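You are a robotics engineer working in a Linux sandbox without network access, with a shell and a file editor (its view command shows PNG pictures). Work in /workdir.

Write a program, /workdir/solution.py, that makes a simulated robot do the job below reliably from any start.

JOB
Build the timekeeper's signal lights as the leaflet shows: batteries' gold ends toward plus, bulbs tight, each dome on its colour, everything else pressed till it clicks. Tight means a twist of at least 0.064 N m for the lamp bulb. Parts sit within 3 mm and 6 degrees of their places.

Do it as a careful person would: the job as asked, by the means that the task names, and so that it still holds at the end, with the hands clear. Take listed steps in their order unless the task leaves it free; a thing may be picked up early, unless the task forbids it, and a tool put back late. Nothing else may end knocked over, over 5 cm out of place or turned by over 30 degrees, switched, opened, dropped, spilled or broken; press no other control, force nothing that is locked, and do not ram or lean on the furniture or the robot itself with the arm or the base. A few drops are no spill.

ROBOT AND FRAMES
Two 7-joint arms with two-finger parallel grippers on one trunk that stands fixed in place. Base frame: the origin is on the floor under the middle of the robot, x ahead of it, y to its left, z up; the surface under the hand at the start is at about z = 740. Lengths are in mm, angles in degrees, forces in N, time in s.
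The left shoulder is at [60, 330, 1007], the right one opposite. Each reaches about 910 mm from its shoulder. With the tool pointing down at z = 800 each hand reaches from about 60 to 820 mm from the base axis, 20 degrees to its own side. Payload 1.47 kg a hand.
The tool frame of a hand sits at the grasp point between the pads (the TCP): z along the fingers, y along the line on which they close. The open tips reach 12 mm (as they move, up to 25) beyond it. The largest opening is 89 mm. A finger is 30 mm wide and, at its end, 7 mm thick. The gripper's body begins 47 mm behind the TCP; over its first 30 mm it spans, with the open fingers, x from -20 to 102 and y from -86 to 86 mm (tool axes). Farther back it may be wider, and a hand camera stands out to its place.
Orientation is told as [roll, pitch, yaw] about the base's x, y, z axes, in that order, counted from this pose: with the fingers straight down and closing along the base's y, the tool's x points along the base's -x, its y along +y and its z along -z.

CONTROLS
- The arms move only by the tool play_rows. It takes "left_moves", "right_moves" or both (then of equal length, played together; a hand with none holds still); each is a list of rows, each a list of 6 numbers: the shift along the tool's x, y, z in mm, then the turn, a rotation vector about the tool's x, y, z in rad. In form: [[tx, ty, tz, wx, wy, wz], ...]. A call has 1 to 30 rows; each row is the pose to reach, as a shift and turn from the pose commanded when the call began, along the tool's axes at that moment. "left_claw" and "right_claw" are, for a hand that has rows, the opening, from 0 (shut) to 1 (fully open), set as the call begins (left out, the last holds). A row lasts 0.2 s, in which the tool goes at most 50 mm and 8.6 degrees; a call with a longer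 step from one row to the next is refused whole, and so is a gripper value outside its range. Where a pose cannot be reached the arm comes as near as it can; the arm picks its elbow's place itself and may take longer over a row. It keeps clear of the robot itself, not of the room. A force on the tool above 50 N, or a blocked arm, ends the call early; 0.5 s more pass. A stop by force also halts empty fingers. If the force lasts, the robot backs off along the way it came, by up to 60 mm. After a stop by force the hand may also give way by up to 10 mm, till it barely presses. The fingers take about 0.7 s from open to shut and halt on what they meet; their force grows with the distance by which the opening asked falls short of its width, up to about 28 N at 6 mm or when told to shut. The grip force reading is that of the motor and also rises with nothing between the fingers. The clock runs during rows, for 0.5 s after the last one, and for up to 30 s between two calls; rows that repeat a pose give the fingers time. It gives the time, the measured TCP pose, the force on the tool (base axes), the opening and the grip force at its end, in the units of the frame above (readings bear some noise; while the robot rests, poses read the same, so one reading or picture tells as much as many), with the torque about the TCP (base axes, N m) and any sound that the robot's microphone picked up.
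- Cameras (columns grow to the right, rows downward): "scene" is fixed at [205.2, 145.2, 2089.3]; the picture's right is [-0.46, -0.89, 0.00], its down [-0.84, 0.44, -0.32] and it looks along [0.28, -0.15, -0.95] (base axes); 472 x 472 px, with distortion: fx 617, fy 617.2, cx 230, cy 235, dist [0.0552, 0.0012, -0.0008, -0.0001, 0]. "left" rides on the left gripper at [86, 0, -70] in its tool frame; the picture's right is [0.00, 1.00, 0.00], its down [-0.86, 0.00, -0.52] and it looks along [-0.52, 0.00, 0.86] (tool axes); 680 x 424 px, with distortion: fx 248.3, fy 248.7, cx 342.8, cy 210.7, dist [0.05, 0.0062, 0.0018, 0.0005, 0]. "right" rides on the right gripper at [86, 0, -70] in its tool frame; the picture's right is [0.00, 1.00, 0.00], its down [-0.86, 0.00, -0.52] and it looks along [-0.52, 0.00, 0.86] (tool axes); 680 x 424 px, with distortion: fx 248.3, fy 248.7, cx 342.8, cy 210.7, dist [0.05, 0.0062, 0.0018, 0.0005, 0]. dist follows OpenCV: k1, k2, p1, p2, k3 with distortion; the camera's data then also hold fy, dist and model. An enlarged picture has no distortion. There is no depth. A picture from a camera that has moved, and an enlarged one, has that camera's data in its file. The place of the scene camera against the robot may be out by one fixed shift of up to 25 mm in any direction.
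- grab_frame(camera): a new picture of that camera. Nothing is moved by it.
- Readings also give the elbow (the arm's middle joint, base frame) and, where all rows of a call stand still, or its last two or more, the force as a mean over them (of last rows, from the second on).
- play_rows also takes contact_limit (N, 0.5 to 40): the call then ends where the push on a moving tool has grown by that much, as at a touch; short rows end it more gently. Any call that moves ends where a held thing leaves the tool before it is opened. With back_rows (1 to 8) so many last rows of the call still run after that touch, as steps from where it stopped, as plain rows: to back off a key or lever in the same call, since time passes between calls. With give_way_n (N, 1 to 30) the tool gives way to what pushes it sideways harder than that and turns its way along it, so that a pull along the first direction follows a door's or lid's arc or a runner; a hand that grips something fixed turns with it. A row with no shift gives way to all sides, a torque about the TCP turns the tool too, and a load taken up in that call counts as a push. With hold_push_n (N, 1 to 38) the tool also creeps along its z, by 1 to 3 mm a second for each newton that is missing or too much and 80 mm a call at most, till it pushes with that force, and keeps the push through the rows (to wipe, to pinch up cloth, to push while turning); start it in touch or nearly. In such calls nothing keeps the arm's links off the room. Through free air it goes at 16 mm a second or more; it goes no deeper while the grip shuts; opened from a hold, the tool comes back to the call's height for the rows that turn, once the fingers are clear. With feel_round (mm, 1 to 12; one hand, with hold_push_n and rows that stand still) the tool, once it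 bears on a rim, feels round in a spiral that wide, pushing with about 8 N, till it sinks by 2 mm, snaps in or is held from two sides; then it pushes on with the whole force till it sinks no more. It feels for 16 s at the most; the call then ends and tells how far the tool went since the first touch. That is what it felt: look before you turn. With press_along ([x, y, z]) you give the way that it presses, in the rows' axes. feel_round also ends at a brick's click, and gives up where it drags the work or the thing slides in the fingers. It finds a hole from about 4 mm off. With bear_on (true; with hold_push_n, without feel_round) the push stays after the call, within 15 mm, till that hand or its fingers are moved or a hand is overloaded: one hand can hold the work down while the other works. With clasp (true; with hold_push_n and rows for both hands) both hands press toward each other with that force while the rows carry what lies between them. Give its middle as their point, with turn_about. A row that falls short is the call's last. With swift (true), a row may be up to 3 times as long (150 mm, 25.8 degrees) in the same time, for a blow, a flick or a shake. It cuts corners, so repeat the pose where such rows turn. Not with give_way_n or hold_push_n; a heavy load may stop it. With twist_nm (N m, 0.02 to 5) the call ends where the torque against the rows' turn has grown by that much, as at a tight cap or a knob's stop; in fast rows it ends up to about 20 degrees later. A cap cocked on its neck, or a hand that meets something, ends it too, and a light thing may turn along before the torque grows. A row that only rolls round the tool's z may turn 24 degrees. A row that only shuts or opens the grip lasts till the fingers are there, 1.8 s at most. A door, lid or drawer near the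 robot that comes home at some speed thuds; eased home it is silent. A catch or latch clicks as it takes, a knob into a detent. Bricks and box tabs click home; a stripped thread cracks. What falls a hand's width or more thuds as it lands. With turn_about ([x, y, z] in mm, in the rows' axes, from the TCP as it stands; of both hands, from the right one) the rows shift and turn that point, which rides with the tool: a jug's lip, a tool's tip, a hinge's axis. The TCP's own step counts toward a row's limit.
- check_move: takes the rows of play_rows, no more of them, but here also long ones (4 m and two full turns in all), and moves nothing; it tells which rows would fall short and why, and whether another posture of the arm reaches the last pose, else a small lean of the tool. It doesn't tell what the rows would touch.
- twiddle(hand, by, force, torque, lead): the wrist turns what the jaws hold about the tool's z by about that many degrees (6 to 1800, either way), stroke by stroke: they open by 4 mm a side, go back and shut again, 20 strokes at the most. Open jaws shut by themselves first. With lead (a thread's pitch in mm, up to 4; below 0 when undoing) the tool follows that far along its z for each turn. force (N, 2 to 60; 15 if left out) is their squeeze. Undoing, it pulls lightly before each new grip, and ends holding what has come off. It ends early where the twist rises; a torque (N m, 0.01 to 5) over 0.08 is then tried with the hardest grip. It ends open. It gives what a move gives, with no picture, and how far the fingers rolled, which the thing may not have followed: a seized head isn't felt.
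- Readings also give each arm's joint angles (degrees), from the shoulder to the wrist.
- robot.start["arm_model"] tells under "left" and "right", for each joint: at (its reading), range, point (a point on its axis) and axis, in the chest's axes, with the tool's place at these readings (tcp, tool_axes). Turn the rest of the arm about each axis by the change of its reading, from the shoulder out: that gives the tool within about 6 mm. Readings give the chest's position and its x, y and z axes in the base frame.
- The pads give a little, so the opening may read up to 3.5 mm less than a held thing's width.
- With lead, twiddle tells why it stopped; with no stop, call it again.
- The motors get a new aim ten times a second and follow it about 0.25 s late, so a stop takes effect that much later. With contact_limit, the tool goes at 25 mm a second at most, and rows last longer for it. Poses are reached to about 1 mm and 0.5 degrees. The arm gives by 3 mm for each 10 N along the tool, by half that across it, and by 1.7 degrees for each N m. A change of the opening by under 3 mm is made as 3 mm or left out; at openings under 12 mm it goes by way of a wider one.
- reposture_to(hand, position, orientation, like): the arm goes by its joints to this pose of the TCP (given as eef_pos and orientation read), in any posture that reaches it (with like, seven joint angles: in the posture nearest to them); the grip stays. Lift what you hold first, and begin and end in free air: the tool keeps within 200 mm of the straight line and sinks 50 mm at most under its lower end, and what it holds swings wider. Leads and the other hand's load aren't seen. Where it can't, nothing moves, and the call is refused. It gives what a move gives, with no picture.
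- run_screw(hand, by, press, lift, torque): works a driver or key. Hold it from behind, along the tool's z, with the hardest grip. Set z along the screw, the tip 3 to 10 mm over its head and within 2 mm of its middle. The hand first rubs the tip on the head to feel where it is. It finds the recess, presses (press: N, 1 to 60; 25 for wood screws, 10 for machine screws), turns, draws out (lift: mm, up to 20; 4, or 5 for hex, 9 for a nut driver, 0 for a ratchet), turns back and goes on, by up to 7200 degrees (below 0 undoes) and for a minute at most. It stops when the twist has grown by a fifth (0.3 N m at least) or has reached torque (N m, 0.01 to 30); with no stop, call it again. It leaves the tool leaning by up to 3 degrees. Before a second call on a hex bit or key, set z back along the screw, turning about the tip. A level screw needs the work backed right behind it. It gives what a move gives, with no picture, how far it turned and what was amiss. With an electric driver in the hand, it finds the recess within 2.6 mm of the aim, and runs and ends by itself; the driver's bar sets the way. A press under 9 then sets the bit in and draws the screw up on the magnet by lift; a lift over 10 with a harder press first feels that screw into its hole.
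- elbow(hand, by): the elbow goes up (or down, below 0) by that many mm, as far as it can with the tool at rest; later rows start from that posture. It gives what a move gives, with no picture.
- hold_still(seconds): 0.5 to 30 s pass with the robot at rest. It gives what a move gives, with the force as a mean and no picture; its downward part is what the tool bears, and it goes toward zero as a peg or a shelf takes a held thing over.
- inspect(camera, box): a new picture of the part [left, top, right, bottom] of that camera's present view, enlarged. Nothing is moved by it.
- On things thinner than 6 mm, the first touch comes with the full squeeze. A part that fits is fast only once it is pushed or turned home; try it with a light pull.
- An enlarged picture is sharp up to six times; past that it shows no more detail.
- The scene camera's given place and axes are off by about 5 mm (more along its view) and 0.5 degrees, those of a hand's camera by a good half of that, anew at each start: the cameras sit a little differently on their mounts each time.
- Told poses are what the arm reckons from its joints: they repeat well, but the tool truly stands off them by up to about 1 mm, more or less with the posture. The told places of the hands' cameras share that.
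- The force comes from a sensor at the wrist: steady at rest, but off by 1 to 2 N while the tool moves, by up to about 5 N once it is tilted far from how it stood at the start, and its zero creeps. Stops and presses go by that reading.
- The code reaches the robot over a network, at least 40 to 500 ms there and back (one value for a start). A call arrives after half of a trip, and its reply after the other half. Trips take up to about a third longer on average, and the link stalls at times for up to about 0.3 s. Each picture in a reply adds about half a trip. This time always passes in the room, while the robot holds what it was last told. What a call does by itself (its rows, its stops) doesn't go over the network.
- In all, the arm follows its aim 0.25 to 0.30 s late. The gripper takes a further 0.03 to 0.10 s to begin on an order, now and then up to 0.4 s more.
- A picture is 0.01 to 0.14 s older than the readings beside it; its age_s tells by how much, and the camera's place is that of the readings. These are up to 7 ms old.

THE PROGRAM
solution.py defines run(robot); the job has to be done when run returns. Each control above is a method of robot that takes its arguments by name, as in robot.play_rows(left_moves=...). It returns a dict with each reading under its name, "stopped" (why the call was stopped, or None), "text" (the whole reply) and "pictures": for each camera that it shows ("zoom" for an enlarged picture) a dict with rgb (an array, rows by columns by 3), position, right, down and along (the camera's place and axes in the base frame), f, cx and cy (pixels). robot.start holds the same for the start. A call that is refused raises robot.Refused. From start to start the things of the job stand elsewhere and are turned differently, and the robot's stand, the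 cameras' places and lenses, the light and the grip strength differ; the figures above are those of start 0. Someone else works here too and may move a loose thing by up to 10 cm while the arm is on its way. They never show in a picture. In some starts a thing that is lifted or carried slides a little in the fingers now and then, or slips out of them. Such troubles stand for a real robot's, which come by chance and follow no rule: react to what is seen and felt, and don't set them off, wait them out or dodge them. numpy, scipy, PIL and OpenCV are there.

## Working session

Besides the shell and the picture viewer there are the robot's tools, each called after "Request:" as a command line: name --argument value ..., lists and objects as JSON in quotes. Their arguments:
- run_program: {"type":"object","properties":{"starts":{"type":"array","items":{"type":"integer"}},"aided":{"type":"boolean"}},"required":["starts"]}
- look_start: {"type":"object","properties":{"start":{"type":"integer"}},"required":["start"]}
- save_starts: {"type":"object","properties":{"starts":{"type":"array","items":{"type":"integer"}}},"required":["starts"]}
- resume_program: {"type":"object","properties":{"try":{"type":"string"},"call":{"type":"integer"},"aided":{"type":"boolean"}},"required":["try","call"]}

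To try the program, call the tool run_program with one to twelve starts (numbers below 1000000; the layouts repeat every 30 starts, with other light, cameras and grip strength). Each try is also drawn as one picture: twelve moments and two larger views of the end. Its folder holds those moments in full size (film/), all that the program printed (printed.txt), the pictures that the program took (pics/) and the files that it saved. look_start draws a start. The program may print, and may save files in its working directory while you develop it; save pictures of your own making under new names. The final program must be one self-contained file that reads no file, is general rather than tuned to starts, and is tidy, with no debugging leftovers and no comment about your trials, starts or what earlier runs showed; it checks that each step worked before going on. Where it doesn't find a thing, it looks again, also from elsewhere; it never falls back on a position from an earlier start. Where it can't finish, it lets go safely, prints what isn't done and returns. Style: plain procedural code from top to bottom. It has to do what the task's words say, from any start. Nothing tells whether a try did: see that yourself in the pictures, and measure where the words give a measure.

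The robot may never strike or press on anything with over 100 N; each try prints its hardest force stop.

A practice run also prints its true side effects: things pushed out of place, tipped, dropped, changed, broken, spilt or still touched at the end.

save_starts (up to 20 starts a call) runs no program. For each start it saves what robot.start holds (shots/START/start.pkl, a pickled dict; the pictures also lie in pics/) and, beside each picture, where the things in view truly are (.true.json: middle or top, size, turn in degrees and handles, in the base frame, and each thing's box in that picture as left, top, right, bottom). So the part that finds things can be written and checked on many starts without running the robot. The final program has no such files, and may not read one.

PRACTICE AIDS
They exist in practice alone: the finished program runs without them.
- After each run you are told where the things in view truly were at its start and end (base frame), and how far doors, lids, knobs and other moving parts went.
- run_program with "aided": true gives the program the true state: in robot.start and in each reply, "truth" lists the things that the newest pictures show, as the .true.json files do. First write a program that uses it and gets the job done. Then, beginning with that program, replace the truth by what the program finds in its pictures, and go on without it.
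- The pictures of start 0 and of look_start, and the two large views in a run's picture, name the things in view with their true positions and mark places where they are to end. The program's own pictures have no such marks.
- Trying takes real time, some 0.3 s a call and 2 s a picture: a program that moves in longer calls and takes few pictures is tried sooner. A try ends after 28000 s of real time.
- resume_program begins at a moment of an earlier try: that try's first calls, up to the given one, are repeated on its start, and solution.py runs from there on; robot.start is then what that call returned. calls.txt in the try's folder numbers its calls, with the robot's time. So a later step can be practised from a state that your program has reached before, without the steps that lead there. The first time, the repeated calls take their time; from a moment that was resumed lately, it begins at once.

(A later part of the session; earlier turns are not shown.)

```bash
cd /workdir; cat src/40_camera.py src/50_outline.py src/60_case.py
```

```text
# ---------------------------------------------------------------- cameras

SLANTS = (0, 12, -12, 24, 36, -24)


def corrected(view, correction):
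    """The view with its camera shifted and turned on its mount (mm and degrees, in the tool's axes)."""
    axes = view["tool"][1]
    spin = Rotation.from_rotvec(axes @ np.radians(correction[3:])).as_matrix()
    return dict(view, pose=(view["told"][0] + axes @ correction[:3], spin @ view["told"][1]))


def project(view, points):
    seen = (np.asarray(points, float) - view["pose"][0]) @ view["pose"][1]
    return seen[..., :2] / np.maximum(seen[..., 2:], 1) * view["f"] + view["centre"]


def on_level(view, pixels, height):
    """Where the rays through these pixels meet a level plane."""
    flat = (np.asarray(pixels, float) - view["centre"]) / view["f"]
    rays = np.concatenate([flat, np.ones_like(flat[..., :1])], -1) @ view["pose"][1].T
    return view["pose"][0] + rays * (height - view["pose"][0][2]) / np.minimum(rays[..., 2:], -1e-3)


def as_view(hand, picture):
    told = np.array(picture["position"], float), np.array([picture[k] for k in ("right", "down", "along")], float).T
    view = dict(hand=hand, rgb=np.asarray(picture["rgb"], np.uint8), told=told, tool=tool_pose(hand),
                opening=reading[hand + "_opening"], f=picture["f"], centre=np.array([picture["cx"], picture["cy"]]))
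    return corrected(view, mount[hand])


def enlarged(hand, box):
    return as_view(hand, call("inspect", camera=hand, box=[int(x) for x in box])["pictures"]["zoom"])


def picture_of(hand, points, margin):
    """An enlarged picture that takes in these points and a margin round them."""
    lens = link["lens"][hand]
    pitch = math.radians(CAMERA_PITCH)
    axes = np.array([[0, 1, 0], [-math.cos(pitch), 0, -math.sin(pitch)], [-math.sin(pitch), 0, math.cos(pitch)]]).T
    view = dict(pose=compose(tool_pose(hand), (CAMERA_AT, axes)), f=lens["f"], centre=np.r_[lens["cx"], lens["cy"]])
    points = np.reshape(points, (-1, 3))
    pixels = project(view, points)
    size = np.array(lens["rgb"].shape[1::-1], float)
    spread = np.ptp(pixels, axis=0) + 2 * margin * view["f"] / np.linalg.norm(points.mean(0) - view["pose"][0])
    half = size / 2 * np.clip((spread / size).max(), 0.2, 1)
    middle = np.clip((pixels.min(0) + pixels.max(0)) / 2, half, size - half)
    return enlarged(hand, np.r_[middle - half, middle + half])


def viewing_pose(target, axes, distance):
    """Where a tool with these axes has the target in the clear upper part of its picture."""
    sight = math.radians(CAMERA_PITCH - 12)
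    return target - axes @ (CAMERA_AT + distance * np.array([-math.sin(sight), 0, math.cos(sight)])), axes


def go_to_view(target, hands=HANDS, distance=200.0, headings=range(0, 360, 30), slants=SLANTS, part=None):
    """Brings a hand's camera above a place, with a free line of sight. Tells which hand."""
    trials = [(heading, slant, distance + more) for heading in headings for slant in slants for more in (0, 40, 90)]
    poses = [viewing_pose(target, tilted(heading, CAMERA_PITCH - 12 + slant), far) for heading, slant, far in trials]
    p, R = (np.array(x) for x in zip(*poses))
    sight = unit(p + R @ CAMERA_AT - target)[:, None] * np.arange(30, 160, 15)[:, None] + target
    hidden = np.maximum(22 - distance_to(sight, obstacles(part)).min(1), 0)
    wanted = np.array([abs(slant) * 0.7 + (far - distance) * 0.15 for _, slant, far in trials]) + hidden * 2
    if part and "hollow" in KINDS[part["kind"]]:
        wanted += 100 * np.maximum(0.5 - np.abs(unit(sight[:, 0] - target) @ part["pose"][1][:, 2]), 0)
    costs = []
    for hand in hands:
        joints, cost = inverse(hand, p, R)
        cost[clearance(p, R, riding_points(hand), obstacles()) < 18] = np.inf
        costs.append(cost + wanted + 0.04 * np.abs(joints - reading[hand + "_joint angles"]).sum(1)
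                     + 12 * (link.get("working") not in (None, hand)))
    which, best = np.unravel_index(np.argmin(costs), np.shape(costs))
    if not np.isfinite(costs[which][best]):
        raise Setback("no place to look from")
    travel(hands[which], poses[best])
    return hands[which]


def begin(robot):
    link.update(robot=robot, lens=robot.start["pictures"], working=None, goal=None)
    reading.update({name: value for name, value in robot.start.items() if name.startswith(HANDS)})
    for hand in HANDS:
        read_arm(hand, robot.start)
        aim[hand] = tool_pose(hand)
        mount[hand], balance[hand] = np.zeros(6), np.ones(3, np.float32)


# ---------------------------------------------------------------- colours and outlines

TABLE_GREEN = (0.795, 1.0, 0.88)
MIRRORED_EDGE = 0.15    # A loose reflector mirrors the table, so edges of any colour count for more.


def ramp(values, low, high):
    return np.clip((values - low) / (high - low), 0, 1)


def balance_colours(views):
    """Finds each camera's colour cast from the green of the table."""
    for hand in HANDS:
        pixels = np.vstack([view["rgb"][::4, ::4].reshape(-1, 3) for view in views if view["hand"] == hand]) + 1.0
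        ratios = pixels / pixels[:, 1:2]
        greens = ratios[ratios[:, 0] * ratios[:, 2] < 0.87]
        if len(greens) > len(ratios) / 5:
            gains = TABLE_GREEN / np.median(greens, 0)
            balance[hand] = np.float32(gains / gains.prod() ** (1 / 3))


def likeness(view, colour):
    """Per pixel, from 0 to 1, how much it looks like that colour."""
    if "tones" not in view:
        gains = balance[view["hand"]]
        rgb = cv2.GaussianBlur(np.minimum(view["rgb"] * gains, 255 * gains.min()), (0, 0), 0.8)
        r, g, b = np.log(rgb + 12).transpose(2, 0, 1)
        view["tones"] = dict(redness=r - g, blueness=b - g, light=(r + g + b) / 3)
    tones = view["tones"]
    if colour not in tones:
        red, blue, light = tones["redness"], tones["blueness"], tones["light"]
        rules = {
            "green": lambda: ramp(-red, 0.36, 0.56),
            "red": lambda: ramp(red, 0.12, 0.35) * ramp(red + 1.2 * blue, 0.08, 0.28),
            "amber": lambda: ramp(-red - blue, 0.12, 0.3) * ramp(red, -0.12, 0) * ramp(-blue, 0.2, 0.36),
            "red and gold": lambda: np.maximum(likeness(view, "red"), likeness(view, "amber")),
            "grey": lambda: ramp(red + blue, -0.26, -0.1) * ramp(-np.abs(red - blue), -0.3, -0.16),
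            "white": lambda: likeness(view, "grey") * ramp(light, 4.2, 4.9),
            "metal": lambda: ramp(red + blue, -0.34, -0.06) * ramp(red - blue, -0.3, -0.1),
            "blue": lambda: ramp(blue - red, 0.2, 0.3) * ramp(blue, 0.04, 0.12),
            "wood": lambda: ramp(red, 0.08, 0.16) * ramp(-blue, 0.04, 0.12) * ramp(-np.abs(red + blue), -0.26, -0.18),
            "table": lambda: ramp(-red - blue, 0.12, 0.2) * ramp(-np.abs(red + 0.24), -0.22, -0.15),
            "shade": lambda: ramp(-light, -5.6, -3.6),
            "none": lambda: 0 * light,
            "ring": lambda: ramp(np.maximum(red, 0) - blue, -0.1, 0.3),
        }
        tones[colour] = rules[colour]()
    return tones[colour]


def sample(image, pixels):
    """The image's values at these pixels, and zero outside it."""
    pixels = np.asarray(pixels, np.float32)
    grid = pixels.reshape(len(pixels), -1, 2)
    values = cv2.remap(image, grid, None, cv2.INTER_LINEAR, borderMode=cv2.BORDER_CONSTANT, borderValue=0)
    return values.reshape(pixels.shape[:-1] + image.shape[2:])


def silhouette(view, pose, pieces):
    mask = np.zeros(view["rgb"].shape[:2], np.float32)
    for piece in pieces:
        corners = np.clip(project(view, place(pose, piece)), -5000, 5000)
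        cv2.fillConvexPoly(mask, cv2.convexHull(np.round(corners).astype(np.int32)), 1)
    return mask


def unhidden(view):
    """1 where the picture shows the room, 0 where it shows the fingers or ends."""
    if "unhidden" not in view:
        mask = 1 - silhouette(view, view["tool"], hand_pieces(view["opening"])[:4])
        view["unhidden"] = cv2.erode(mask, np.ones((7, 7)), borderType=cv2.BORDER_CONSTANT, borderValue=0)
    return view["unhidden"]


def outline(view, pose, pieces, count=90):
    """Points of a body (in its own frame) that make up its outline, with their outward normals in the picture."""
    hulls, found = [], []
    for piece in pieces:
        pixels = project(view, place(pose, piece))
        order = cv2.convexHull(pixels.astype(np.float32), returnPoints=False)[:, 0]
        sides = pixels[np.roll(order, -1)] - pixels[order]
        hulls.append((piece[order], pixels[order], unit(sides[:, ::-1] * [1, -1]), np.linalg.norm(sides, axis=1)))
    spacing = sum(hull[3].sum() for hull in hulls) / count
    for hull in hulls:
        corners, _, normals, lengths = hull
        run = np.r_[0, np.cumsum(lengths)]
        at = np.arange(spacing / 2, run[-1], spacing)
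        side = np.searchsorted(run, at) - 1
        share = ((at - run[side]) / lengths[side])[:, None]
        points = corners[side] * (1 - share) + corners[(side + 1) % len(corners)] * share
        pixels, free = project(view, place(pose, points)), np.ones(len(at), bool)
        for other in hulls:
            if other is not hull:
                free &= np.sum((pixels[:, None] - other[1]) * other[2], 2).max(1) > 1
        found.append((points[free], normals[side][free]))
    return [np.vstack(x) for x in zip(*found)]


def find_edges(view, pose, pieces, colour, reach, any_edge=0.04, count=90):
    """Looks across a body's outline, that many mm each way, for the edge where its colour ends.

    An edge at which that colour does not end counts by the share any_edge.
    Gives the outline's points that can be seen, their normals, the pixels of the edges,
    the edges' weights from 0 to 1, and the picture's mm per pixel.
    """
    points, normals = outline(view, pose, pieces, count)
    pixels = project(view, place(pose, points))
    scale = (place(pose, points.mean(0)) - view["pose"][0]) @ view["pose"][1][:, 2] / view["f"]
    seen = sample(unhidden(view), pixels) > 0.99
    points, normals, pixels = points[seen], normals[seen], pixels[seen]
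    if not len(points) or scale <= 0:
        return points[:0], normals[:0], pixels[:0], np.zeros(0), 1.0
    wing = max(4, int(2.4 / scale))
    last = max(3, int(2 * reach / scale))
    offsets = np.arange(-last - wing, last + wing + 1) / 2
    lines = pixels[:, None] + offsets[:, None] * normals[:, None]
    if "smooth" not in view:
        view["smooth"] = cv2.GaussianBlur(view["rgb"].astype(np.float32), (0, 0), 0.8)
    rgb, like = sample(view["smooth"], lines), sample(likeness(view, colour), lines)
    at = np.arange(wing, wing + 2 * last + 1)
    sums = np.cumsum(like, 1)
    step = (sums[:, at - 1] - sums[:, at - wing] - sums[:, at + wing] + sums[:, at + 1]) / (wing - 1)
    sharp = np.linalg.norm(rgb[:, at + 2] - rgb[:, at - 2], axis=2)
    strength = (np.clip(step, 0, 1) + any_edge) * sharp * sample(unhidden(view), lines[:, at + wing])
    best = np.argmax(np.sqrt(strength) * (1 - 0.4 * (offsets[at] * 2 / last) ** 2), 1)
    near = (np.abs(at - wing - best[:, None]) <= 3) * strength ** 2 + 1e-9
    shift = (near * offsets[at]).sum(1) / near.sum(1)
    weights = ramp(strength[np.arange(len(best)), best], 0.6, 4)
    return points, normals, pixels + normals * shift[:, None], weights, scale


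def nudged(pose, change, axes):
    """A pose shifted along and turned about these axes, by three lengths and three angles."""
    return pose[0] + axes @ change[:3], Rotation.from_rotvec(axes @ np.radians(change[3:])).as_matrix() @ pose[1]


def fit_outline(views, pose, pieces, colour, freedom, reaches=(6, 4, 2.5, 1.5, 1.2), axes=np.eye(3), any_edge=0.04):
    """Moves a body, by about its freedom in six ways, till its outline lies on the edges in the pictures.

    Gives its pose, the share of the visible outline that lies on edges, and the share that is visible.
    """
    change, freedom = np.zeros(6), np.array(freedom, float)
    for reach in reaches:
        now = nudged(pose, change, axes)
        rows, misses, weights = [], [], []
        for view in views:
            points, normals, edges, weight, scale = find_edges(view, now, pieces, colour, reach, any_edge)
            along = [np.sum((edges - project(view, place(nudged(pose, change + step, axes), points))) * normals, 1)
                     for step in np.vstack([np.zeros(6), np.eye(6) * 0.1])]
            misses.append(along[0] * scale)
            rows.append((along[0] - along[1:]).T * scale * 10)
            weights.append(weight)
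        J, miss, weight = np.vstack(rows), np.concatenate(misses), np.concatenate(weights)
        if len(miss) < 8:
            return pose, 0.0, 0.0
        step = np.zeros(6)
        for _ in range(4):
            trust = 2 * weight / (1 + ((miss - J @ step) / (reach * 0.3)) ** 2) ** 2
            step = np.linalg.solve(J.T @ (J * trust[:, None]) + np.diag(freedom ** -2),
                                   J.T @ (trust * miss) - change * freedom ** -2)
        change += step
    on_edge = weight * ramp(-np.abs(miss - J @ step), -0.6 - scale * 0.8, -0.3 - scale * 0.4)
    whole = sum(len(outline(view, now, pieces)[0]) for view in views)
    return nudged(pose, change, axes), on_edge.mean(), len(miss) / whole


def facing(view, pose):
    """From 1, where a body's top faces the camera, to -1, where its underside does."""
    return unit(view["pose"][0] - pose[0]) @ pose[1][:, 2]


def outlines_of(kind, view, pose):
    """A part shows by its whole body or, where its walls take on the table's colour, by one face."""
    body, toward = KINDS[kind]["body"], unit(view["pose"][0] - pose[0]) @ pose[1]
    axis = np.abs(pose[1][2]).argmax() if kind == "cover" else 2
    if kind not in ("cover", "reflector") or abs(toward[axis]) < 0.4:
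        return [body]
    face = [body[0][body[0][:, axis] * np.sign(toward[axis]) > KINDS[kind]["half"][axis] - 0.5]]
    return [face] if kind == "reflector" and abs(toward[2] * pose[1][2, 2]) > 0.7 else [body, face]


def fit_part(views, part, pose, freedom, **options):
    """Fits a part by whichever of its outlines shows best."""
    if part["kind"] == "reflector" and not part["seat"]:
        options.setdefault("any_edge", MIRRORED_EDGE)
    return max((fit_outline(views, pose, pieces, part["colour"], freedom, **options)
                for pieces in outlines_of(part["kind"], views[-1], pose)), key=lambda fit: fit[1])


# ---------------------------------------------------------------- finding the case

RINGS = [lathe((DECK, 31.7)) + [x, y, 0] for x, y in SOCKETS.values()]
CHART = np.stack(np.meshgrid(np.arange(150.0, 1050, 2), np.arange(-700.0, 700, 2), indexing="ij"), -1)


def charted(view, image, height):
    """A picture's values on a level plane over the table, in cells of 2 mm."""
    pixels = project(view, np.dstack([CHART, np.full(CHART.shape[:2], height)]))
    return sample(image * unhidden(view), pixels)


def ring_kernel(inner, outer):
    radius = np.hypot(*np.mgrid[-40:41:2, -40:41:2])
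    band = ((radius >= inner) & (radius <= outer)).astype(np.float32)
    return band / band.sum()


def find_case(views):
    """The case's rough pose, from where its three coloured rings line up; None if they do nowhere."""
    kernel = ring_kernel(27.5, 32) - ring_kernel(13, 24) * 0.7 - ring_kernel(35, 39) * 0.7
    scores = {colour: np.max([cv2.filter2D(charted(view, likeness(view, colour), DECK), -1, kernel)
                              for view in views], 0) for colour in SOCKETS}
    best = 0.6, None
    for yaw in range(0, 360, 2):
        axes, total = turn(UP, yaw), 0
        for colour, (x, y) in SOCKETS.items():
            shift = np.round(axes[:2, :2] @ [x, y] / 2).astype(int)
            total = total + np.roll(scores[colour], -shift, (0, 1))
        if total.max() > best[0]:
            best = total.max(), (np.r_[CHART[np.unravel_index(total.argmax(), total.shape)], 0], axes)
    return best[1]


def fit_case(views, pose, reaches=(4, 2.5, 1.5, 1.2)):
    return fit_outline(views, pose, RINGS, "ring", (20, 20, 0.01, 0.001, 0.001, 5), reaches)


def calibrate(views):
    """Corrects the places of the hands' cameras so that all these views agree on the rings."""
    sightings = []
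    for view in views:
        pose = fit_outline([view], world["case"], RINGS, "ring", (20, 20, 5, 0.001, 0.001, 5), (9, 6, 4, 2.5, 1.5))[0]
        sightings.append((view,) + find_edges(view, pose, RINGS, "ring", 1.2, count=150))

    def unpack(x):
        return nudged(world["case"], np.r_[x[:2], 0, 0, 0, x[2]], np.eye(3)), dict(zip(HANDS, x[4:16].reshape(2, 6)))

    def misses(x):
        case, mounts = unpack(x)
        rows = [x[4:16] / np.tile([3, 3, 3, 0.35, 0.35, 0.35], 2), x[3:4] / 0.3, x[16:] / 0.3]
        for (view, points, normals, edges, weights, scale), slack in zip(sightings, x[16:].reshape(-1, 3)):
            pixels = project(corrected(view, mounts[view["hand"]]), place(case, points) + slack)
            miss = np.sum((edges - pixels) * normals, 1) * scale - x[3]
            rows.append(weights * np.arctan(miss / 1.5) * 4)
        return np.concatenate(rows)

    fit = least_squares(misses, np.zeros(16 + 3 * len(views)), loss="soft_l1", f_scale=2)
    world["case"], mounts = unpack(fit.x)
    mount.update(mounts)
    return fit
```

```bash
cd /workdir; grep -n "" runs/032_start1056/log.txt | awk -F: '{print}' | grep -n -E "#3(1[0-9]|2[0-9]|3[0-9]|4[0-9]) |STEP|Setback" | head -80 | cut -c1-220; cat dev/hook.py
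```

```text
24:24:STEP 0 battery red and gold call 32 real 171
74:74:STEP 1 battery red and gold call 57 real 220
130:130:STEP 2 cover white call 87 real 262
189:189:STEP 3 cap white call 120 real 313
247:247:STEP 4 reflector metal call 152 real 371
298:298:STEP 5 reflector metal call 177 real 413
349:349:STEP 6 reflector metal call 202 real 456
402:402:STEP 7 bulb grey call 229 real 496
468:468:STEP 8 bulb grey call 269 real 608
530:530:STEP 9 bulb grey call 305 real 719
537:537:  #310 694s close_in/set_opening play l [ 535.  -177.8  858.2] F[-0.1  1.   0.1] op 48.0   J37,41,8,80,11,45,-53
538:538:  #311 696s close_in/travel repo l [ 509.9 -231.9  859.9] F[ 1.6 -0.4 -0.9] op 48.0   J58,55,-4,53,-12,66,-105
539:539:  #312 697s close_in/travel repo l [ 518.7 -242.2  822.7] F[ 1.8 -0.2 -0.3] op 48.0   J57,62,-4,46,-12,65,-105
542:542:  #314 699s bring/take play l [ 521.1 -241.4  812.9] F[ 1.4 -0.6 -0.2] op 42.0   J57,63,-4,46,-12,65,-104
543:543:  #315 702s bring/take play l [ 521.2 -241.8  772.5] F[ 1.3 -0.3  0. ] op 42.0 {'contact_limit': 6}  J57,67,-4,46,-13,61,-102
544:544:  #316 704s bring/take play l [ 521.1 -241.7  772.4] F[ 1.5 -0.5  0. ] op 27.9   J57,67,-4,46,-13,61,-102
545:545:  #317 706s bring/take play l [ 521.5 -241.7  822.3] F[ 1.7 -0.4 -0.3] op 27.9   J57,63,-3,45,-13,66,-104
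546:546:  #318 708s travel_above/travel repo l [ 504.6 -220.4  900.5] F[ 1.5 -0.7 -0.2] op 27.9   J57,49,-3,56,-13,68,-104
548:548:  #319 710s travel_above/travel repo l [ 575.9 -174.9  870.2] F[ 1.9  0.5 -0.6] op 27.9   J49,37,-5,94,5,15,-56
549:549:  #320 712s travel_above/travel repo l [612.1  58.6 905.9] F[ 3.9 -0.2 -0.9] op 27.9   J40,24,-6,132,23,-38,-7
562:562:  #323 715s travel_above/travel repo l [606.6  61.5 908.2] F[ 4.7 -0.4 -0.9] op 27.9   J38,31,-4,134,20,-55,-2
563:563:  #324 717s set_in_seat/line_up play l [606.2  61.7 863.1] F[ 4.7 -0.4 -0.7] op 27.9   J37,39,-4,131,18,-60,0
576:576:  #327 719s set_in_seat/line_up play l [606.2  61.7 863. ] F[ 4.6 -0.5 -0.6] op 27.9   J37,39,-4,131,18,-60,0
577:577:  #328 725s bring/set_in_seat play l [606.7  62.5 828.9] F[ 4.7  0.1 -0.2] op 27.9 {'contact_limit': 5} ['stopped in row 25 (left hand): the force on the tool changed by as much as was asked; the commanded pose n
579:579:  #329 727s set_in_seat/ease_off play l [606.7  63.7 826.7] F[4.7 2.  1.4] op 27.9 {'hold_push_n': 1.5}  J37,46,-4,128,18,-64,1
581:581:  #330 729s set_in_seat/let_go play l [606.5  62.5 826.7] F[ 4.8 -0.1 -0.9] op 42.5   J37,46,-4,128,18,-64,1
582:582:  #331 731s set_in_seat/let_go play l [607.   62.6 871.4] F[ 4.4 -0.6 -0.7] op 42.5   J37,38,-4,131,19,-60,0
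583:583:  #332 733s screw_tight/set_opening play l [607.1  62.6 871.4] F[ 4.5 -0.5 -0.7] op 60.5   J37,38,-4,131,19,-60,0
584:584:  #333 734s screw_tight/travel repo l [607.2  62.5 950.2] F[ 4.6 -0.5 -0.6] op 60.5   J39,24,-5,135,22,-50,-6
585:585:  #334 736s screw_tight/travel repo l [663.2 -16.7 904.6] F[ 2.1  0.3 -0.6] op 60.5   J31,28,-1,104,10,11,2
586:586:  #335 738s screw_tight/travel repo l [628.8  54.6 949.2] F[0.2 0.4 0.1] op 60.5   J26,33,-1,73,0,72,10
587:587:  #336 740s screw_tight/travel repo l [628.7  54.4 882.7] F[ 0.3  0.3 -0.2] op 60.5   J26,36,0,80,0,63,10
590:590:  #339 742s go_to_view/travel repo l [577.   83.2 914.8] F[ 1.3  0.4 -0.2] op 60.5   J22,11,2,118,2,31,-6
593:593:!!! Setback: the bulb did not show in its seat
594:594:  #342 744s <module>/recover play l [577.1  82.9 924.5] F[ 1.6  0.1 -0.2] op 60.5   J22,10,2,118,2,32,-6
595:595:  #343 747s park/travel repo l [ 229.3  619.8 1029.9] F[0.4 0.2 0.1] op 60.5   J-60,-28,0,133,0,74,0
596:596:  #344 750s survey/travel repo r [ 356.8 -229.3 1069.3] F[ 0.2  0.1 -0.3] op 42.5   J18,-45,3,142,-3,68,21
597:597:  #346 752s survey/travel repo r [ 527.  -230.4 1068.7] F[0.  0.  0.1] op 42.5   J15,-12,-1,118,-4,58,15
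598:598:  #348 754s survey/travel repo r [ 696.9 -230.1 1069.3] F[0.2 0.3 0.3] op 42.5   J12,21,-3,77,-1,65,10
651:651:!!! Setback: the bulb is not where it was
707:707:!!! Setback: the bulb is not where it was
782:782:!!! Setback: the bulb is not where it was
864:864:!!! Setback: the bulb is not where it was
942:942:!!! Setback: the bulb is not where it was
1006:1006:!!! Setback: the bulb is not where it was
1058:1058:!!! Setback: the bulb is not where it was
1184:1184:STEP 10 dome green call 978 real 2075
1247:1247:STEP 11 dome amber call 1015 real 2137
1340:1340:STEP 12 dome red call 1066 real 2242


# ======================= dev hook (not part of the final program)
import pickle, time, os, sys, copy, traceback
np.set_printoptions(precision=1, suppress=True, linewidth=200)
DEV = dict(n=0, truth=[], t0=time.time(), shots=[], step=0, clock=0)
_log = open('log.txt', 'w')
def LOG(*a):
    print(*a, file=_log, flush=True)
NAMES = {'battery': 'battery', 'cover': 'cover', 'cap': 'cap', 'reflector': 'reflector', 'bulb': 'bulb', 'dome': 'dome'}
def _true(part, pose):
    c = [t for t in DEV['truth'] if t['name'].split()[-1] == part['kind']]
    if not c: return None
    return min(c, key=lambda t: np.linalg.norm(pose[0] - t['centre']))
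def _cmp(part, pose):
    t = _true(part, pose)
    return '' if t is None else 'est-true %s tilt %s' % (pose[0] - t['centre'], t.get('tilt'))
_call = call
def call(control, **a):
    who = [f.name for f in traceback.extract_stack()[:-1] if f.name[0] != '_' and f.name not in ('call', 'play', 'move', 'wrapped', 'run', 'carry_out', 'glide', 'reposture')][-2:]
    try:
        r = _call(control, **a)
    except link['robot'].Refused as e:
        LOG('  #%d+ %s REFUSED %s' % (DEV['n'], control, str(e)[:150]), a if control == 'reposture_to' else ''); raise
    DEV['n'] += 1
    if r.get('truth') is not None and r.get('pictures'): DEV['truth'] = r['truth']
    DEV['clock'] = r.get('clock', DEV['clock'])
    if control != 'inspect':
        h = a.get('hand') or ('left' if 'left_moves' in a else 'right')
        extra = [l[:110] for l in r['text'].split('\n') if l.startswith(('heard', 'stopped', 'the ', 'fingers', 'strokes')) or 'reach' in l]
        opts = {k: v for k, v in a.items() if k in ('hold_push_n', 'contact_limit', 'feel_round')}
        if 'twist_nm' in a or 'holds_twist' in who: opts['T'] = reading[h + '_ft_torque']
        LOG('  #%d %.0fs %s %s %s %s F%s op %.1f %s %s J%s' % (DEV['n'], DEV['clock'], '/'.join(who), control[:4], h[0], np.array(reading[h + '_eef_pos']), np.array(reading[h + '_ft_force']), reading[h + '_opening'], opts or '', extra or '', ','.join('%d' % x for x in reading[h + '_joint angles'])))
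        if 'thud' in r['text'] or 'crack' in r['text'] or 'passed its limit' in r['text']: print('  [%d] %s %s' % (DEV['n'], who[-1], extra))
    return r
def _bare(v):
    return dict({k: v[k] for k in ('hand', 'told', 'tool', 'opening', 'f', 'centre', 'pose')}, png=cv2.imencode('.png', v['rgb'])[1])
_enl = enlarged
def enlarged(hand, box):
    v = _enl(hand, box)
    who = [f.name for f in traceback.extract_stack()[:-1] if f.name not in ('wrapped', 'picture_of', 'part_picture')]
    pickle.dump(dict(view=_bare(v), who=who[-1], by=who[-2], n=DEV['n'], truth=DEV['truth'], held=held, parts=world['parts'], case=world['case'], part=DEV.get('part'), step=DEV['step']), open('v%04d.pkl' % DEV['n'], 'wb'))
    return v
def _wrap(name, before=None, after=None):
    f = globals()[name]
    def wrapped(*a, **k):
        b = before(*a, **k) if before else None
        r = f(*a, **k)
        if after: after(r, b, *a, **k)
        return r
    globals()[name] = wrapped
def _fit_after(r, b, views, part, pose, freedom, **k):
    LOG('    fit %s %s d%s rot %.1f edge %.2f seen %.2f %s' % (traceback.extract_stack()[-3].name, part['kind'], (r[0][0] - pose[0]) @ k.get('axes', np.eye(3)), angle_between(r[0][1][:, 2], pose[1][:, 2]), r[1], r[2], _cmp(part, r[0])))
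_wrap('fit_part', None, _fit_after)
def _case_after(r, b, views):
    t = [t for t in DEV['truth'] if t['name'] == 'signal case']
    LOG('    case ok=%s d%s dyaw %.2f' % (r, (world['case'][0] - b[0])[:2], heading_of(b[1].T @ world['case'][1][:, 0])), (world['case'][0] - t[0]['centre'])[:2] if t else '')
_wrap('update_case', lambda views: world['case'], _case_after)
def _plan_after(r, b, part, seat, relays=None):
    if relays is not None: LOG('  PLAN', part['kind'], part['pose'][0], 'cost %.0f' % r['cost'], r['hand'], 'to_seat', r['to_seat'], 'lean %.0f/%.0f' % (angle_between(r['take'][1][:, 2], -UP), angle_between(r['give'][1][:, 2], -UP)), r['goal'][0])
_wrap('plan_transfer', None, _plan_after)
_wrap('height_over', None, lambda r, b, hand, goal: LOG('    height over %.1f' % r))
_wrap('locate', lambda part: DEV.update(part=part))
_wrap('check_in_seat', lambda hand, part: DEV.update(part=part))
_wrap('chart_table', None, lambda r, b, views, fallen=(): LOG('  CHART', [(p['kind'][:3], p['pose'][0][:2].round().tolist(), round(float(p['score']), 2)) for p in world['parts'] if not p['seat']]))
_wrap('calibrate', None, lambda r, b, views: LOG('  CAL', len(views), mount, {h: str(np.round(g * 100)) for h, g in balance.items()}))
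def _step_before(kind, colour, spot):
    DEV['step'] = STEPS.index((kind, colour, spot))
    LOG('STEP', DEV['step'], kind, colour, 'call', DEV['n'], 'real %.0f' % (time.time() - DEV['t0']))
    pickle.dump(dict(world=world, held=held, aim=aim, arm=arm, mount=mount, balance=balance, reading=reading, working=link['working'], n=DEV['n'], lens={h: {k: link['lens'][h][k] for k in ('f', 'cx', 'cy', 'rgb')} for h in HANDS}), open('state%d.pkl' % DEV['step'], 'wb'))
_wrap('carry_out', _step_before)
_print = print
def print(*a, **k):
    if 'file' not in k:
        _print('[%d/%d]' % (DEV['step'], DEV['n']), *a); _print('!!!', *a, file=_log, flush=True)
    else: _print(*a, **k)
_run = run
def run(robot):
    if 'RESUME' in globals():
        st = pickle.load(open('/workdir/runs/%s/state%d.pkl' % RESUME[:2], 'rb'))
        for k in ('world', 'held', 'aim', 'arm', 'mount', 'reading', 'balance'): globals()[k].update(st.get(k) or {h: np.ones(3, np.float32) for h in HANDS if k == 'balance'})
        link.update(robot=robot, lens=st['lens'], working=st['working'], goal=None); DEV['n'] = st['n']
        for step in STEPS[RESUME[1]:RESUME[2]]: carry_out(*step)
    else: _run(robot)
    print('end clock %.0f real %.0f' % (DEV['clock'], time.time() - DEV['t0']))
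```

```bash
cd /workdir; cat src/70_find.py src/80_plan.py
```

```text
# ---------------------------------------------------------------- finding the parts

ON_TABLE = (20, 20, 0.3, 0.3, 0.3, 20)
PROPPED = (20, 20, 4, 6, 6, 20)


def resting(spot, heading, rest, level=TABLE):
    """The pose of a part that rests with its top leaning toward a heading."""
    return np.r_[spot[:2], level + rest[2]], turn(UP, heading) @ turn([0, 1, 0], rest[0]) @ turn(UP, rest[1])


def headings_of(kind, rest, step):
    """The headings that make a difference to a resting part."""
    return range(0, 360 if rest[0] % 180 else 180 if kind == "cover" else 1, step)


def is_over_case(spot, margin=0.0):
    return bool((np.abs(place(invert(world["case"]), spot)[:2]) < np.array([130, 78]) + margin).all())


def is_at_socket(spot):
    return np.linalg.norm(place(invert(world["case"]), spot)[:2] - list(SOCKETS.values()), axis=1).min() < 15


def end_for_end(pose):
    return pose[0], pose[1] @ turn([1, 0, 0], 180)


def near_rim(view, pose):
    """A reflector's rim on the camera's side; that of its underside is a little narrower."""
    return [lathe((8, 20.5) if facing(view, pose) > 0 else (-8, 19.5))]


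def fit_rim(view, pose):
    return fit_outline([view], pose, near_rim(view, pose), "metal", ON_TABLE, (2.5, 1.5, 1.2))


def hollow_shows(view, kind, pose):
    """The share of the hollow's edge that the picture shows where it would be with that pose."""
    colour, any_edge = ("none", 0.09) if kind == "reflector" else ("shade", 0.0)
    _, on_edge, seen = fit_outline([view], pose, [KINDS[kind]["hollow"]], colour, (0.6,) * 6, (1.3, 1.1),
                                   any_edge=any_edge)
    return on_edge if seen > 0.6 else np.nan


def is_reversed(view, kind, pose):
    """Whether the picture shows that a part's ends are the other way round."""
    toward = facing(view, pose)
    if kind == "battery":
        golden = likeness(view, "amber") - likeness(view, "red")
        top, bottom = (sample(golden, project(view, place(pose, lathe((end * 17, 9), (end * 20, 9))))).mean()
                       for end in (1, -1))
        return top * (toward > -0.8) < bottom * (toward < 0.8)
    if kind == "reflector" and abs(toward) > 0.975:
        return fit_rim(view, end_for_end(pose))[1] > fit_rim(view, pose)[1] + 0.2
    if "hollow" not in KINDS[kind] or abs(toward) < 0.35:
        return False
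    return hollow_shows(view, kind, end_for_end(pose)) > 0.42 if toward > 0 else hollow_shows(view, kind, pose) < 0.22


def blobs_of(view, colour):
    """The patches of that colour, with their glints and holes filled, whole and parted at their necks.

    Gives for each its mask, and a mask of where the picture can speak against a part that makes the patch.
    """
    pale, per_mm = colour in ("white", "grey"), view["f"] / (view["pose"][0][2] - TABLE)
    mask = likeness(view, colour) > (0.8 if pale else 0.5)
    if colour == "white":
        mask |= (likeness(view, "grey") > 0.35) & (likeness(view, "table") < 0.2)     # white in the shade
    mask = (mask * unhidden(view)).astype(np.uint8)
    glint = int((3 if pale else 6) * per_mm) | 1
    mask = cv2.morphologyEx(mask, cv2.MORPH_OPEN, np.ones((3, 3)))
    mask = cv2.morphologyEx(mask, cv2.MORPH_CLOSE, cv2.getStructuringElement(cv2.MORPH_ELLIPSE, (glint, glint)))
    for contour in cv2.findContours(mask, cv2.RETR_EXTERNAL, cv2.CHAIN_APPROX_SIMPLE)[0]:
        if cv2.contourArea(contour) < 150:
            continue
        blob = cv2.drawContours(np.zeros_like(mask), [contour], -1, 1, -1)
        yield blob.astype(np.float32), unhidden(view)
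        depth = cv2.distanceTransform(blob, cv2.DIST_L2, 5) / per_mm
        owners = max((cv2.distanceTransformWithLabels((depth < neck).astype(np.uint8), cv2.DIST_L2, 5)[1]
                      for neck in (10, 12.5, 15, 18)), key=np.max)
        for owner in range(1, owners.max() + 1) if owners.max() > 1 else ():
            yield (blob * (owners == owner)).astype(np.float32), unhidden(view) * (blob * (owners != owner) == 0)


def overlap(shape, blob):
    common = float(np.vdot(shape, blob))
    return common / (shape.sum() + blob.sum() - common)


def middle_of(mask):
    moments = cv2.moments(mask)
    return np.array([moments["m10"], moments["m01"]]) / max(moments["m00"], 1)


def body_points(kind, pose):
    return place(pose, np.vstack(KINDS[kind]["body"]))


def is_beside_something(kind, pose, margin=4):
    """Whether a part is so near to something else that it may be propped up by it."""
    others = [other for other in obstacles() if np.linalg.norm(other[0] - pose[0]) > 20]
    return distance_to(pose[0][None], others, 0)[0] < max(KINDS[kind]["half"]) + margin


def explain_blob(view, blob, telling, kind, colour, level):
    """The resting part that best accounts for a patch: its score and its pose."""
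    def scored(pose, pieces, freedom):
        pose, on_edge, seen = fit_outline([view], pose, pieces, colour, freedom)
        return on_edge * overlap(silhouette(view, pose, pieces) * telling, blob) * ramp(seen, 0.4, 0.9), pose, pieces

    best, middle = (0.0, None, None), middle_of(blob)
    for rest in KINDS[kind]["rests"] + KINDS[kind].get("propped", []):
        rough = resting(on_level(view, middle, level + rest[2]), 0, rest, level)
        if rest not in KINDS[kind]["rests"] and not is_beside_something(kind, rough, 20):
            continue
        for pieces in outlines_of(kind, view, rough):
            spot = on_level(view, middle, place(rough, np.vstack(pieces).mean(0))[2])
            if not 0.4 < silhouette(view, resting(spot, 0, rest, level), pieces).sum() / blob.sum() < 2.2:
                continue
            guesses = []
            for heading in headings_of(kind, rest, 12):
                p, R = resting(spot, heading, rest, level)
                p += spot - on_level(view, middle_of(silhouette(view, (p, R), pieces) * telling), spot[2])
                guesses.append((overlap(silhouette(view, (p, R), pieces) * telling, blob), heading, (p, R)))
            for share, _, pose in sorted(guesses, reverse=True)[:3]:
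                if share > 0.5:
                    score, *fit = scored(pose, pieces, ON_TABLE)
                    score *= 1 if rest is KINDS[kind]["rests"][0] else 0.9
                    best = max(best, (score, *fit), key=lambda fit: fit[0])
    score, pose, pieces = best
    if 0.1 < score < 0.6 and is_beside_something(kind, pose):
        better, propped, _ = scored(pose, pieces, PROPPED)
        if better > score + 0.15 and body_points(kind, propped)[:, 2].min() > TABLE - 3:
            score, pose = better - 0.15, propped
    return score, end_for_end(pose) if score >= 0.3 and is_reversed(view, kind, pose) else pose


def find_reflectors(view, level):
    """Reflectors mirror the table, so they are found by their round rims. Gives scores and poses."""
    likeness(view, "metal")
    tones, height = view["tones"], level + 16
    field, usable = 0, cv2.erode(charted(view, 1.0, height), np.ones((3, 3))) > 0.99
    for tone, enough in ((tones["light"], 0.05), (tones["redness"] + tones["blueness"], 0.03)):
        slope = np.gradient(charted(view, cv2.GaussianBlur(tone, (0, 0), view["f"] / 500), height))
        slope = slope[0] + 1j * slope[1]
        field = field + slope ** 2 / (np.abs(slope) ** 2 + enough ** 2) * usable / 2
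    across, along = np.mgrid[-40:41:2, -40:41:2]
    kernel = ring_kernel(19, 22) * np.exp(2j * np.arctan2(along, across))
    score = cv2.filter2D(field.real, -1, kernel.real) + cv2.filter2D(field.imag, -1, kernel.imag)
    found = []
    for cell in np.argwhere((score == cv2.dilate(score, np.ones((15, 15)))) & (score > 0.14)):
        upright = resting(CHART[tuple(cell)], 0, (0, 0, 8), level)
        pose, on_edge, seen = max(fit_rim(view, upright), fit_rim(view, end_for_end(upright)),
                                  key=lambda fit: fit[1] - 0.2 * (fit[0][1][2, 2] < 0))
        floor = project(view, pose[0] + lathe((-8, 2), (-8, 5), (-8, 8)))
        wall = project(view, pose[0] + lathe((2, 15), (5, 17)))
        painted = sum(sample(likeness(view, colour), pixels).mean()
                      for colour, pixels in (("red and gold", floor), ("wood", floor), ("green", wall), ("blue", wall)))
        found.append((on_edge * seen * ramp(-painted, -0.6, -0.2) * ramp(score[tuple(cell)], 0, 0.3), pose))
    return [fit for fit in found if fit[0] > 0.48]


def tipped_guesses(view, field, middle, level):
    """For every lean of a reflector: how well its edges can match a field of edges near a pixel, and its pose then."""
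    body = KINDS["reflector"]["body"]
    per_mm = view["f"] / (view["pose"][0][2] - level - 20)
    shifts = lattice(range(-12, 13), range(-12, 13), [0])[:, :2] * per_mm
    for tilt in (10, 25, 38, 51, 64, 77, 90):
        rest = tilt, 0, 20.5 * math.sin(math.radians(tilt)) + 8 * math.cos(math.radians(tilt))
        for heading in range(0, 360, 15 if tilt > 30 else 45):
            pose = resting(on_level(view, middle, level + rest[2]), heading, rest, level)
            outlines = [outline(view, pose, pieces, 32) for pieces in (body, near_rim(view, pose))]
            points, normals = map(np.vstack, zip(*outlines))
            doubled = (normals @ [1, 1j]) ** 2
            seen = sample(field, project(view, place(pose, points)) + shifts[:, None])
            match = seen[..., 0] @ doubled.real + seen[..., 1] @ doubled.imag
            yield match.max() / len(points), (on_level(view, middle + shifts[match.argmax()], pose[0][2]), pose[1])


def find_tipped_reflectors(view, level, flat_ones):
    """Reflectors that lean or stand on their rims, found near grey patches by their edges. Gives scores and poses."""
    body, found = KINDS["reflector"]["body"], []
    down, across = np.gradient(cv2.GaussianBlur(view["rgb"].astype(np.float32), (0, 0), 1), axis=(0, 1))
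    field = np.dstack([(across ** 2 - down ** 2).sum(2), (2 * across * down).sum(2)])
    field /= (across ** 2 + down ** 2).sum(2, keepdims=True) + 9
    field = cv2.GaussianBlur(field, (0, 0), 0.6 * view["f"] / (view["pose"][0][2] - level))
    for blob, _ in blobs_of(view, "grey"):
        spot = on_level(view, middle_of(blob), level + 16)
        if (any(score > 0.85 and np.linalg.norm(pose[0] - spot) < 25 for score, pose in flat_ones)
                or not 0.2 < blob.sum() / max(silhouette(view, (spot, np.eye(3)), body).sum(), 1) < 1.2):
            continue
        fits = []
        for _, pose in sorted(tipped_guesses(view, field, middle_of(blob), level), key=lambda guess: -guess[0])[:5]:
            pose, on_edge, seen = fit_outline([view], pose, body, "metal", (4, 4, 2, 3, 3, 5), (3, 2, 1.5, 1.2),
                                              any_edge=MIRRORED_EDGE)
            _, on_rim, _ = fit_outline([view], pose, near_rim(view, pose), "none", (0.5,) * 6, (1.3,), any_edge=0.2)
            within = np.vdot(silhouette(view, pose, body), blob) / blob.sum()
            fits.append((on_edge * on_rim * ramp(within, 0.7, 0.95) * ramp(seen, 0.4, 0.9), pose))
        score, pose = max(fits, key=lambda fit: fit[0])
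        if abs(pose[1][2, 2]) < 0.95:
            found.append((score, end_for_end(pose) if is_reversed(view, "reflector", pose) else pose))
    return found


def sight(view, sorts, level, tipped_too=True):
    """The parts of these kinds and colours that a picture shows resting at that level, each with a score."""
    found = []
    for kind, colour in sorts:
        if kind == "reflector":
            fits = find_reflectors(view, level)
            fits += find_tipped_reflectors(view, level, fits) if tipped_too else []
        else:
            fits = [explain_blob(view, *blob, kind, colour, level) for blob in blobs_of(view, colour)]
        for score, pose in fits:
            if score < 0.3 or is_over_case(pose[0]) != (level == DECK):
                continue
            if score < 0.65 and is_at_socket(pose[0]):      # An empty socket looks much like a part.
                continue
            shape = silhouette(view, pose, KINDS[kind]["body"])
            band = (cv2.dilate(shape, np.ones((15, 15))) - cv2.dilate(shape, np.ones((5, 5)))) * unhidden(view)
            ground = np.vdot(band, likeness(view, "table") + likeness(view, "wood")) / band.sum()
            if level == DECK or ground > 0.25:
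                found.append(dict(kind=kind, colour=colour, pose=pose, score=score))
    return sorted(found, key=lambda part: -part["score"])


def agreed(sightings):
    """Merges sightings from several pictures, the best supported first, one for each place."""
    for part in sightings:
        part["support"] = sum(other["score"] ** 2 for other in sightings
                              if (other["kind"], other["colour"]) == (part["kind"], part["colour"])
                              and np.linalg.norm(other["pose"][0] - part["pose"][0]) < 9)
    merged = []
    for part in sorted(sightings, key=lambda part: -part["support"] - part["score"]):
        if all(np.linalg.norm((other["pose"][0] - part["pose"][0])[:2]) > 24 for other in merged):
            merged.append(part)
    return merged


def patches(mask, close, clear):
    """Outlines in mm of the patches of a chart, with gaps and specks of these sizes taken out."""
    mask = cv2.morphologyEx(mask.astype(np.uint8), cv2.MORPH_CLOSE, np.ones((close // 2 | 1,) * 2))
    mask = cv2.morphologyEx(mask, cv2.MORPH_OPEN, np.ones((clear // 2 | 1,) * 2))
    return [CHART[contour[:, 0, 1], contour[:, 0, 0]].astype(np.float32)
            for contour in cv2.findContours(mask, cv2.RETR_EXTERNAL, cv2.CHAIN_APPROX_NONE)[0]]


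def find_obstacles(views):
    """Charts the bare table and notes what else stands on it: wooden holders and cloth."""
    def share(colour, height):
        return (sum(charted(view, likeness(view, colour), height) for view in views)
                / np.maximum(sum(charted(view, 1.0, height) for view in views), 0.5))

    def standing(patch, height):
        middle, size, angle = cv2.minAreaRect(patch)
        return block((np.r_[middle, TABLE + height / 2], turn(UP, angle)), np.r_[np.add(size, 4), height] / 2)

    world["bare"] = np.max([charted(view, likeness(view, "table"), TABLE) for view in views], 0) > 0.6
    world["blocks"] = []
    for patch in patches(share("wood", TABLE + 12) > 0.4, 16, 20):
        length = max(cv2.minAreaRect(patch)[1])
        if length < 220:
            world["blocks"].append(standing(patch, 20 if length > 145 else 10))
    for patch in patches(share("blue", TABLE + 20) > 0.4, 16, 50):
        if not is_over_case(np.r_[patch.mean(0), 0], 30) and abs(patch[:, 1].mean()) > 450:
            world["blocks"].append(standing(patch, 70))


def find_leaflet(views):
    """The leaflet leans on its stand behind the work, where a wide stretch of the table is hidden."""
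    seen = np.max([charted(view, 1.0, TABLE) for view in views], 0)
    hidden = (seen > 0.9) & ~world["bare"] & (np.abs(CHART[..., 1]) < 540) & (CHART[..., 0] > 600)
    known = case_blocks() + [piece for part in world["parts"] for piece in part_blocks(part)] + world["blocks"]
    hidden &= distance_to(np.dstack([CHART, np.full(hidden.shape, TABLE + 15)]), known) > 10
    sheets = [patch for patch in patches(hidden, 10, 30) if np.ptp(patch[:, 1]) > 200]
    if sheets:
        hull = cv2.convexHull(max(sheets, key=cv2.contourArea))
        corners = cv2.approxPolyDP(hull, 7, True)[:, 0]
        ends = np.stack([corners, np.roll(corners, -1, 0)], 1)
        start, end = ends[np.argmax(ends[:, 0, 1] - ends[:, 1, 1])]
        axes = turn(UP, heading_of(end - start) + 90) @ turn([0, 1, 0], 35)
        middle = np.r_[(start + end) / 2, TABLE] + axes @ [90, 0, 162]
        world["leaflet"] = [block((middle, axes), (94, np.linalg.norm(end - start) / 2 + 12, 166))]


# ---------------------------------------------------------------- planning grips

PITCHED = np.array([tilted(0, pitch) for pitch in range(-165, 181, 15)])
RELAY_COST = 45
HOVER = {"battery": 32, "cover": 42, "cap": 26, "reflector": 32, "bulb": 32, "dome": 70}    # clear over the seat


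def width_of(part):
    return 2 * KINDS[part["kind"]]["half"][1]


def grip_openings(part):
    """The opening on the part, and the one at which the fingers come and go."""
    return width_of(part), width_of(part) + 14


def rolls_of(part):
    """The turns about its own axis that leave a part looking the same."""
    return np.arange(0, 360, 180 if part["kind"] == "cover" else 15)


def ways_to_lay(part):
    """The ways of resting that are steady enough for putting a part down."""
    rests = KINDS[part["kind"]]["rests"]
    return rests[:1] if part["kind"] in ("battery", "bulb") else [rest for rest in rests if not rest[1]]


def way_off(R):
    """For tool axes: the steepest way up that does not sweep the open fingers across what lies between them."""
    return unit(UP - R[..., 1] * R[..., 2:, 1])


def room_for_hand(p, R, openings, blocks):
    """For rows of tool poses: the clearance beyond the least that the pads and the rest of the hand need."""
    spare = np.inf
    for opening in openings:
        pieces = hand_pieces(opening)
        spare = np.minimum(spare, clearance(p, R, np.vstack(pieces[:2]), blocks) - 2)
        spare = np.minimum(spare, clearance(p, R, np.vstack(pieces[2:]), blocks) - 7)
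    return spare


def room_on_way(p, R, openings, blocks):
    """The same all along the way to and from these poses."""
    spare = room_for_hand(p, R, openings, blocks)
    for height in (25, 50):
        rows = spare >= 0
        on_way = room_for_hand(p[rows] + way_off(R[rows]) * height, R[rows], [max(openings) + 6], blocks)
        spare[rows] = np.minimum(spare[rows], on_way + 3)
    return spare


def pose_costs(hand, p, R, spare, above=60):
    """What speaks against each tool pose: tight room, and a strained arm there or that far above."""
    costs = np.where(spare >= 0, np.maximum(6 - spare, 0) * 2, np.inf)
    for height in (0, above):
        rows = np.isfinite(costs)
        if rows.any():
            costs[rows] += inverse(hand, p[rows] + way_off(R[rows]) * height, R[rows])[1] / 2
    return costs


def grip_options(part, pose, lean_cost, above=60):
    """Tries every grip on a part that has this pose.

    A grip is a pitch of the tool against the part and a seat of the pads on it; a roll about the part's axis is free.
    Gives for each hand the least cost of each grip, and the tool's places and axes that have it.
    """
    kind = KINDS[part["kind"]]
    seats = [(over, shift, 3 * rank + abs(shift) * 0.7) for rank, over in enumerate(kind["over"])
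             for shift in ((0, -7, 7) if rank else (0,))]
    offsets = np.array([[shift, 0, tip_length(width_of(part)) - over] for over, shift, _ in seats])
    R = np.repeat((pose[1] @ turn(UP, rolls_of(part)) @ PITCHED[:, None])[:, None], len(seats), 1)
    p = place(pose, [0, 0, kind["grip"]]) - (R @ offsets[:, None, :, None])[..., 0]
    lean, bank = angle_between(R[..., 2], -UP), np.abs(angle_between(R[..., 1], UP) - 90)
    plain = lean * lean_cost + bank * 0.8 + np.array(seats)[:, 2:]
    rows = (lean < 66) & (bank < 33)
    spare = room_on_way(p[rows], R[rows], grip_openings(part), obstacles(part))
    options = {}
    for hand in HANDS:
        costs = np.full(rows.shape, np.inf)
        costs[rows] = plain[rows] + pose_costs(hand, p[rows], R[rows], spare, above)
        best = (*np.indices(rows.shape[:2]), costs.argmin(2))
        options[hand] = costs[best].ravel(), p[best].reshape(-1, 3), R[best].reshape(-1, 3, 3)
    return options


def best_transfer(takes, gives):
    """The cheapest hand and grip for two sets of options: the cost, the hand, and the tool's two poses."""
    plans = []
    for hand in gives:
        (take, *start), (give, *end) = takes[hand], gives[hand]
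        grip = np.argmin(take + give)
        plans.append(dict(cost=take[grip] + give[grip], hand=hand, take=(start[0][grip], start[1][grip]),
                          give=(end[0][grip], end[1][grip])))
    return min(plans, key=lambda plan: plan["cost"])


def strains(spots):
    """For each hand, how far these places lie outside its easy reach."""
    return [np.maximum(np.abs(np.linalg.norm((spots - arm[hand]["points"][0])[..., :2], axis=-1) - 500) - 110, 0)
            for hand in HANDS]


def free_spots(part):
    """Bare places for putting a part down, within easy reach of both hands or of one."""
    bare = cv2.distanceTransform(world["bare"].astype(np.uint8), cv2.DIST_L2, 5)[::5, ::5] * 2
    spots = np.dstack([CHART[::5, ::5], np.full(bare.shape, TABLE + 15)])
    room = np.minimum(bare, distance_to(spots, obstacles(part), 0)) - max(KINDS[part["kind"]]["half"])
    strain = strains(spots)
    chosen = []
    for cost in (strain[0] + strain[1], strain[0], strain[1]):
        cost = cost * 0.3 + np.maximum(75 - room, 0) + 0.02 * np.linalg.norm(spots - part["pose"][0], axis=2)
        cost[room < 12] = np.inf
        for spot in chosen:
            cost[np.linalg.norm(spots - spot, axis=2) < 100] = np.inf
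        if np.isfinite(cost.min()):
            chosen.append(spots[np.unravel_index(cost.argmin(), cost.shape)])
    return chosen


def plan_relay(part, takes, gives):
    """Plans to lay a part down where and how it can best be taken to its seat."""
    best = dict(cost=np.inf)
    for spot, rest in itertools.product(free_spots(part), ways_to_lay(part)):
        for heading in headings_of(part["kind"], rest, 45):
            pose = resting(spot, heading, rest)
            there = grip_options(part, pose, 0.3)
            plan = best_transfer(takes, there)
            plan["cost"] += RELAY_COST + min(best_transfer(there, gives)["cost"], 400 + rest[0])
            if plan["cost"] < best["cost"]:
                best = dict(plan, goal=pose, to_seat=False)
    return best


def plan_transfer(part, seat, relays=None):
    """Plans a part's way to its seat, or failing that to a better place on the table."""
    takes, gives = grip_options(part, part["pose"], 0.3), grip_options(part, seat, 0.5, HOVER[part["kind"]] + 30)
    plan = dict(best_transfer(takes, gives), goal=seat, to_seat=True)
    if distance_to(body_points(part["kind"], part["pose"]), obstacles(part), 0).min() < -3.5:
        plan["cost"] += 4 * RELAY_COST      # It must be propped up in a way that the picture did not tell.
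    if relays is not None and plan["cost"] > (RELAY_COST + 45) * (1 + relays):
        plan = min(plan, plan_relay(part, takes, gives), key=lambda plan: plan["cost"])
    return plan


def plan_from_above(point, beyond, openings, part, most_lean, headings=range(0, 360, 15)):
    """A hand and a tool pose, as upright as the reach allows, with a point on a part that far beyond the TCP."""
    plans = []
    for hand in HANDS:
        outward = unit((point - arm[hand]["points"][0]) * [1, 1, 0])
        trials = list(itertools.product(np.linspace(0, most_lean, 6), headings))
        R = np.array([turn(np.cross(outward, UP), lean) @ tilted(heading, 0) for lean, heading in trials])
        p = point - R[:, :, 2] * beyond
        costs = pose_costs(hand, p, R, room_on_way(p, R, openings, obstacles(part)))
        costs += np.array(trials)[:, 0] * 40 / most_lean + 8 * (hand != link["working"])
        costs += 0.03 * angle_between(R[:, :, 0], aim[hand][1][:, 0])
        plans.append((costs.min(), hand, (p[costs.argmin()], R[costs.argmin()])))
    cost, hand, pose = min(plans, key=lambda plan: plan[:2])
    if not np.isfinite(cost):
        raise Setback("no hand can reach the %s from above" % part["kind"])
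    return hand, pose


def seat_pose(kind, spot):
    """Where a part sits in the end; a battery has its gold end toward the plus signs."""
    return compose(world["case"], (np.array(spot, float), turn([0, 1, 0], 90 if kind == "battery" else 0)))
```

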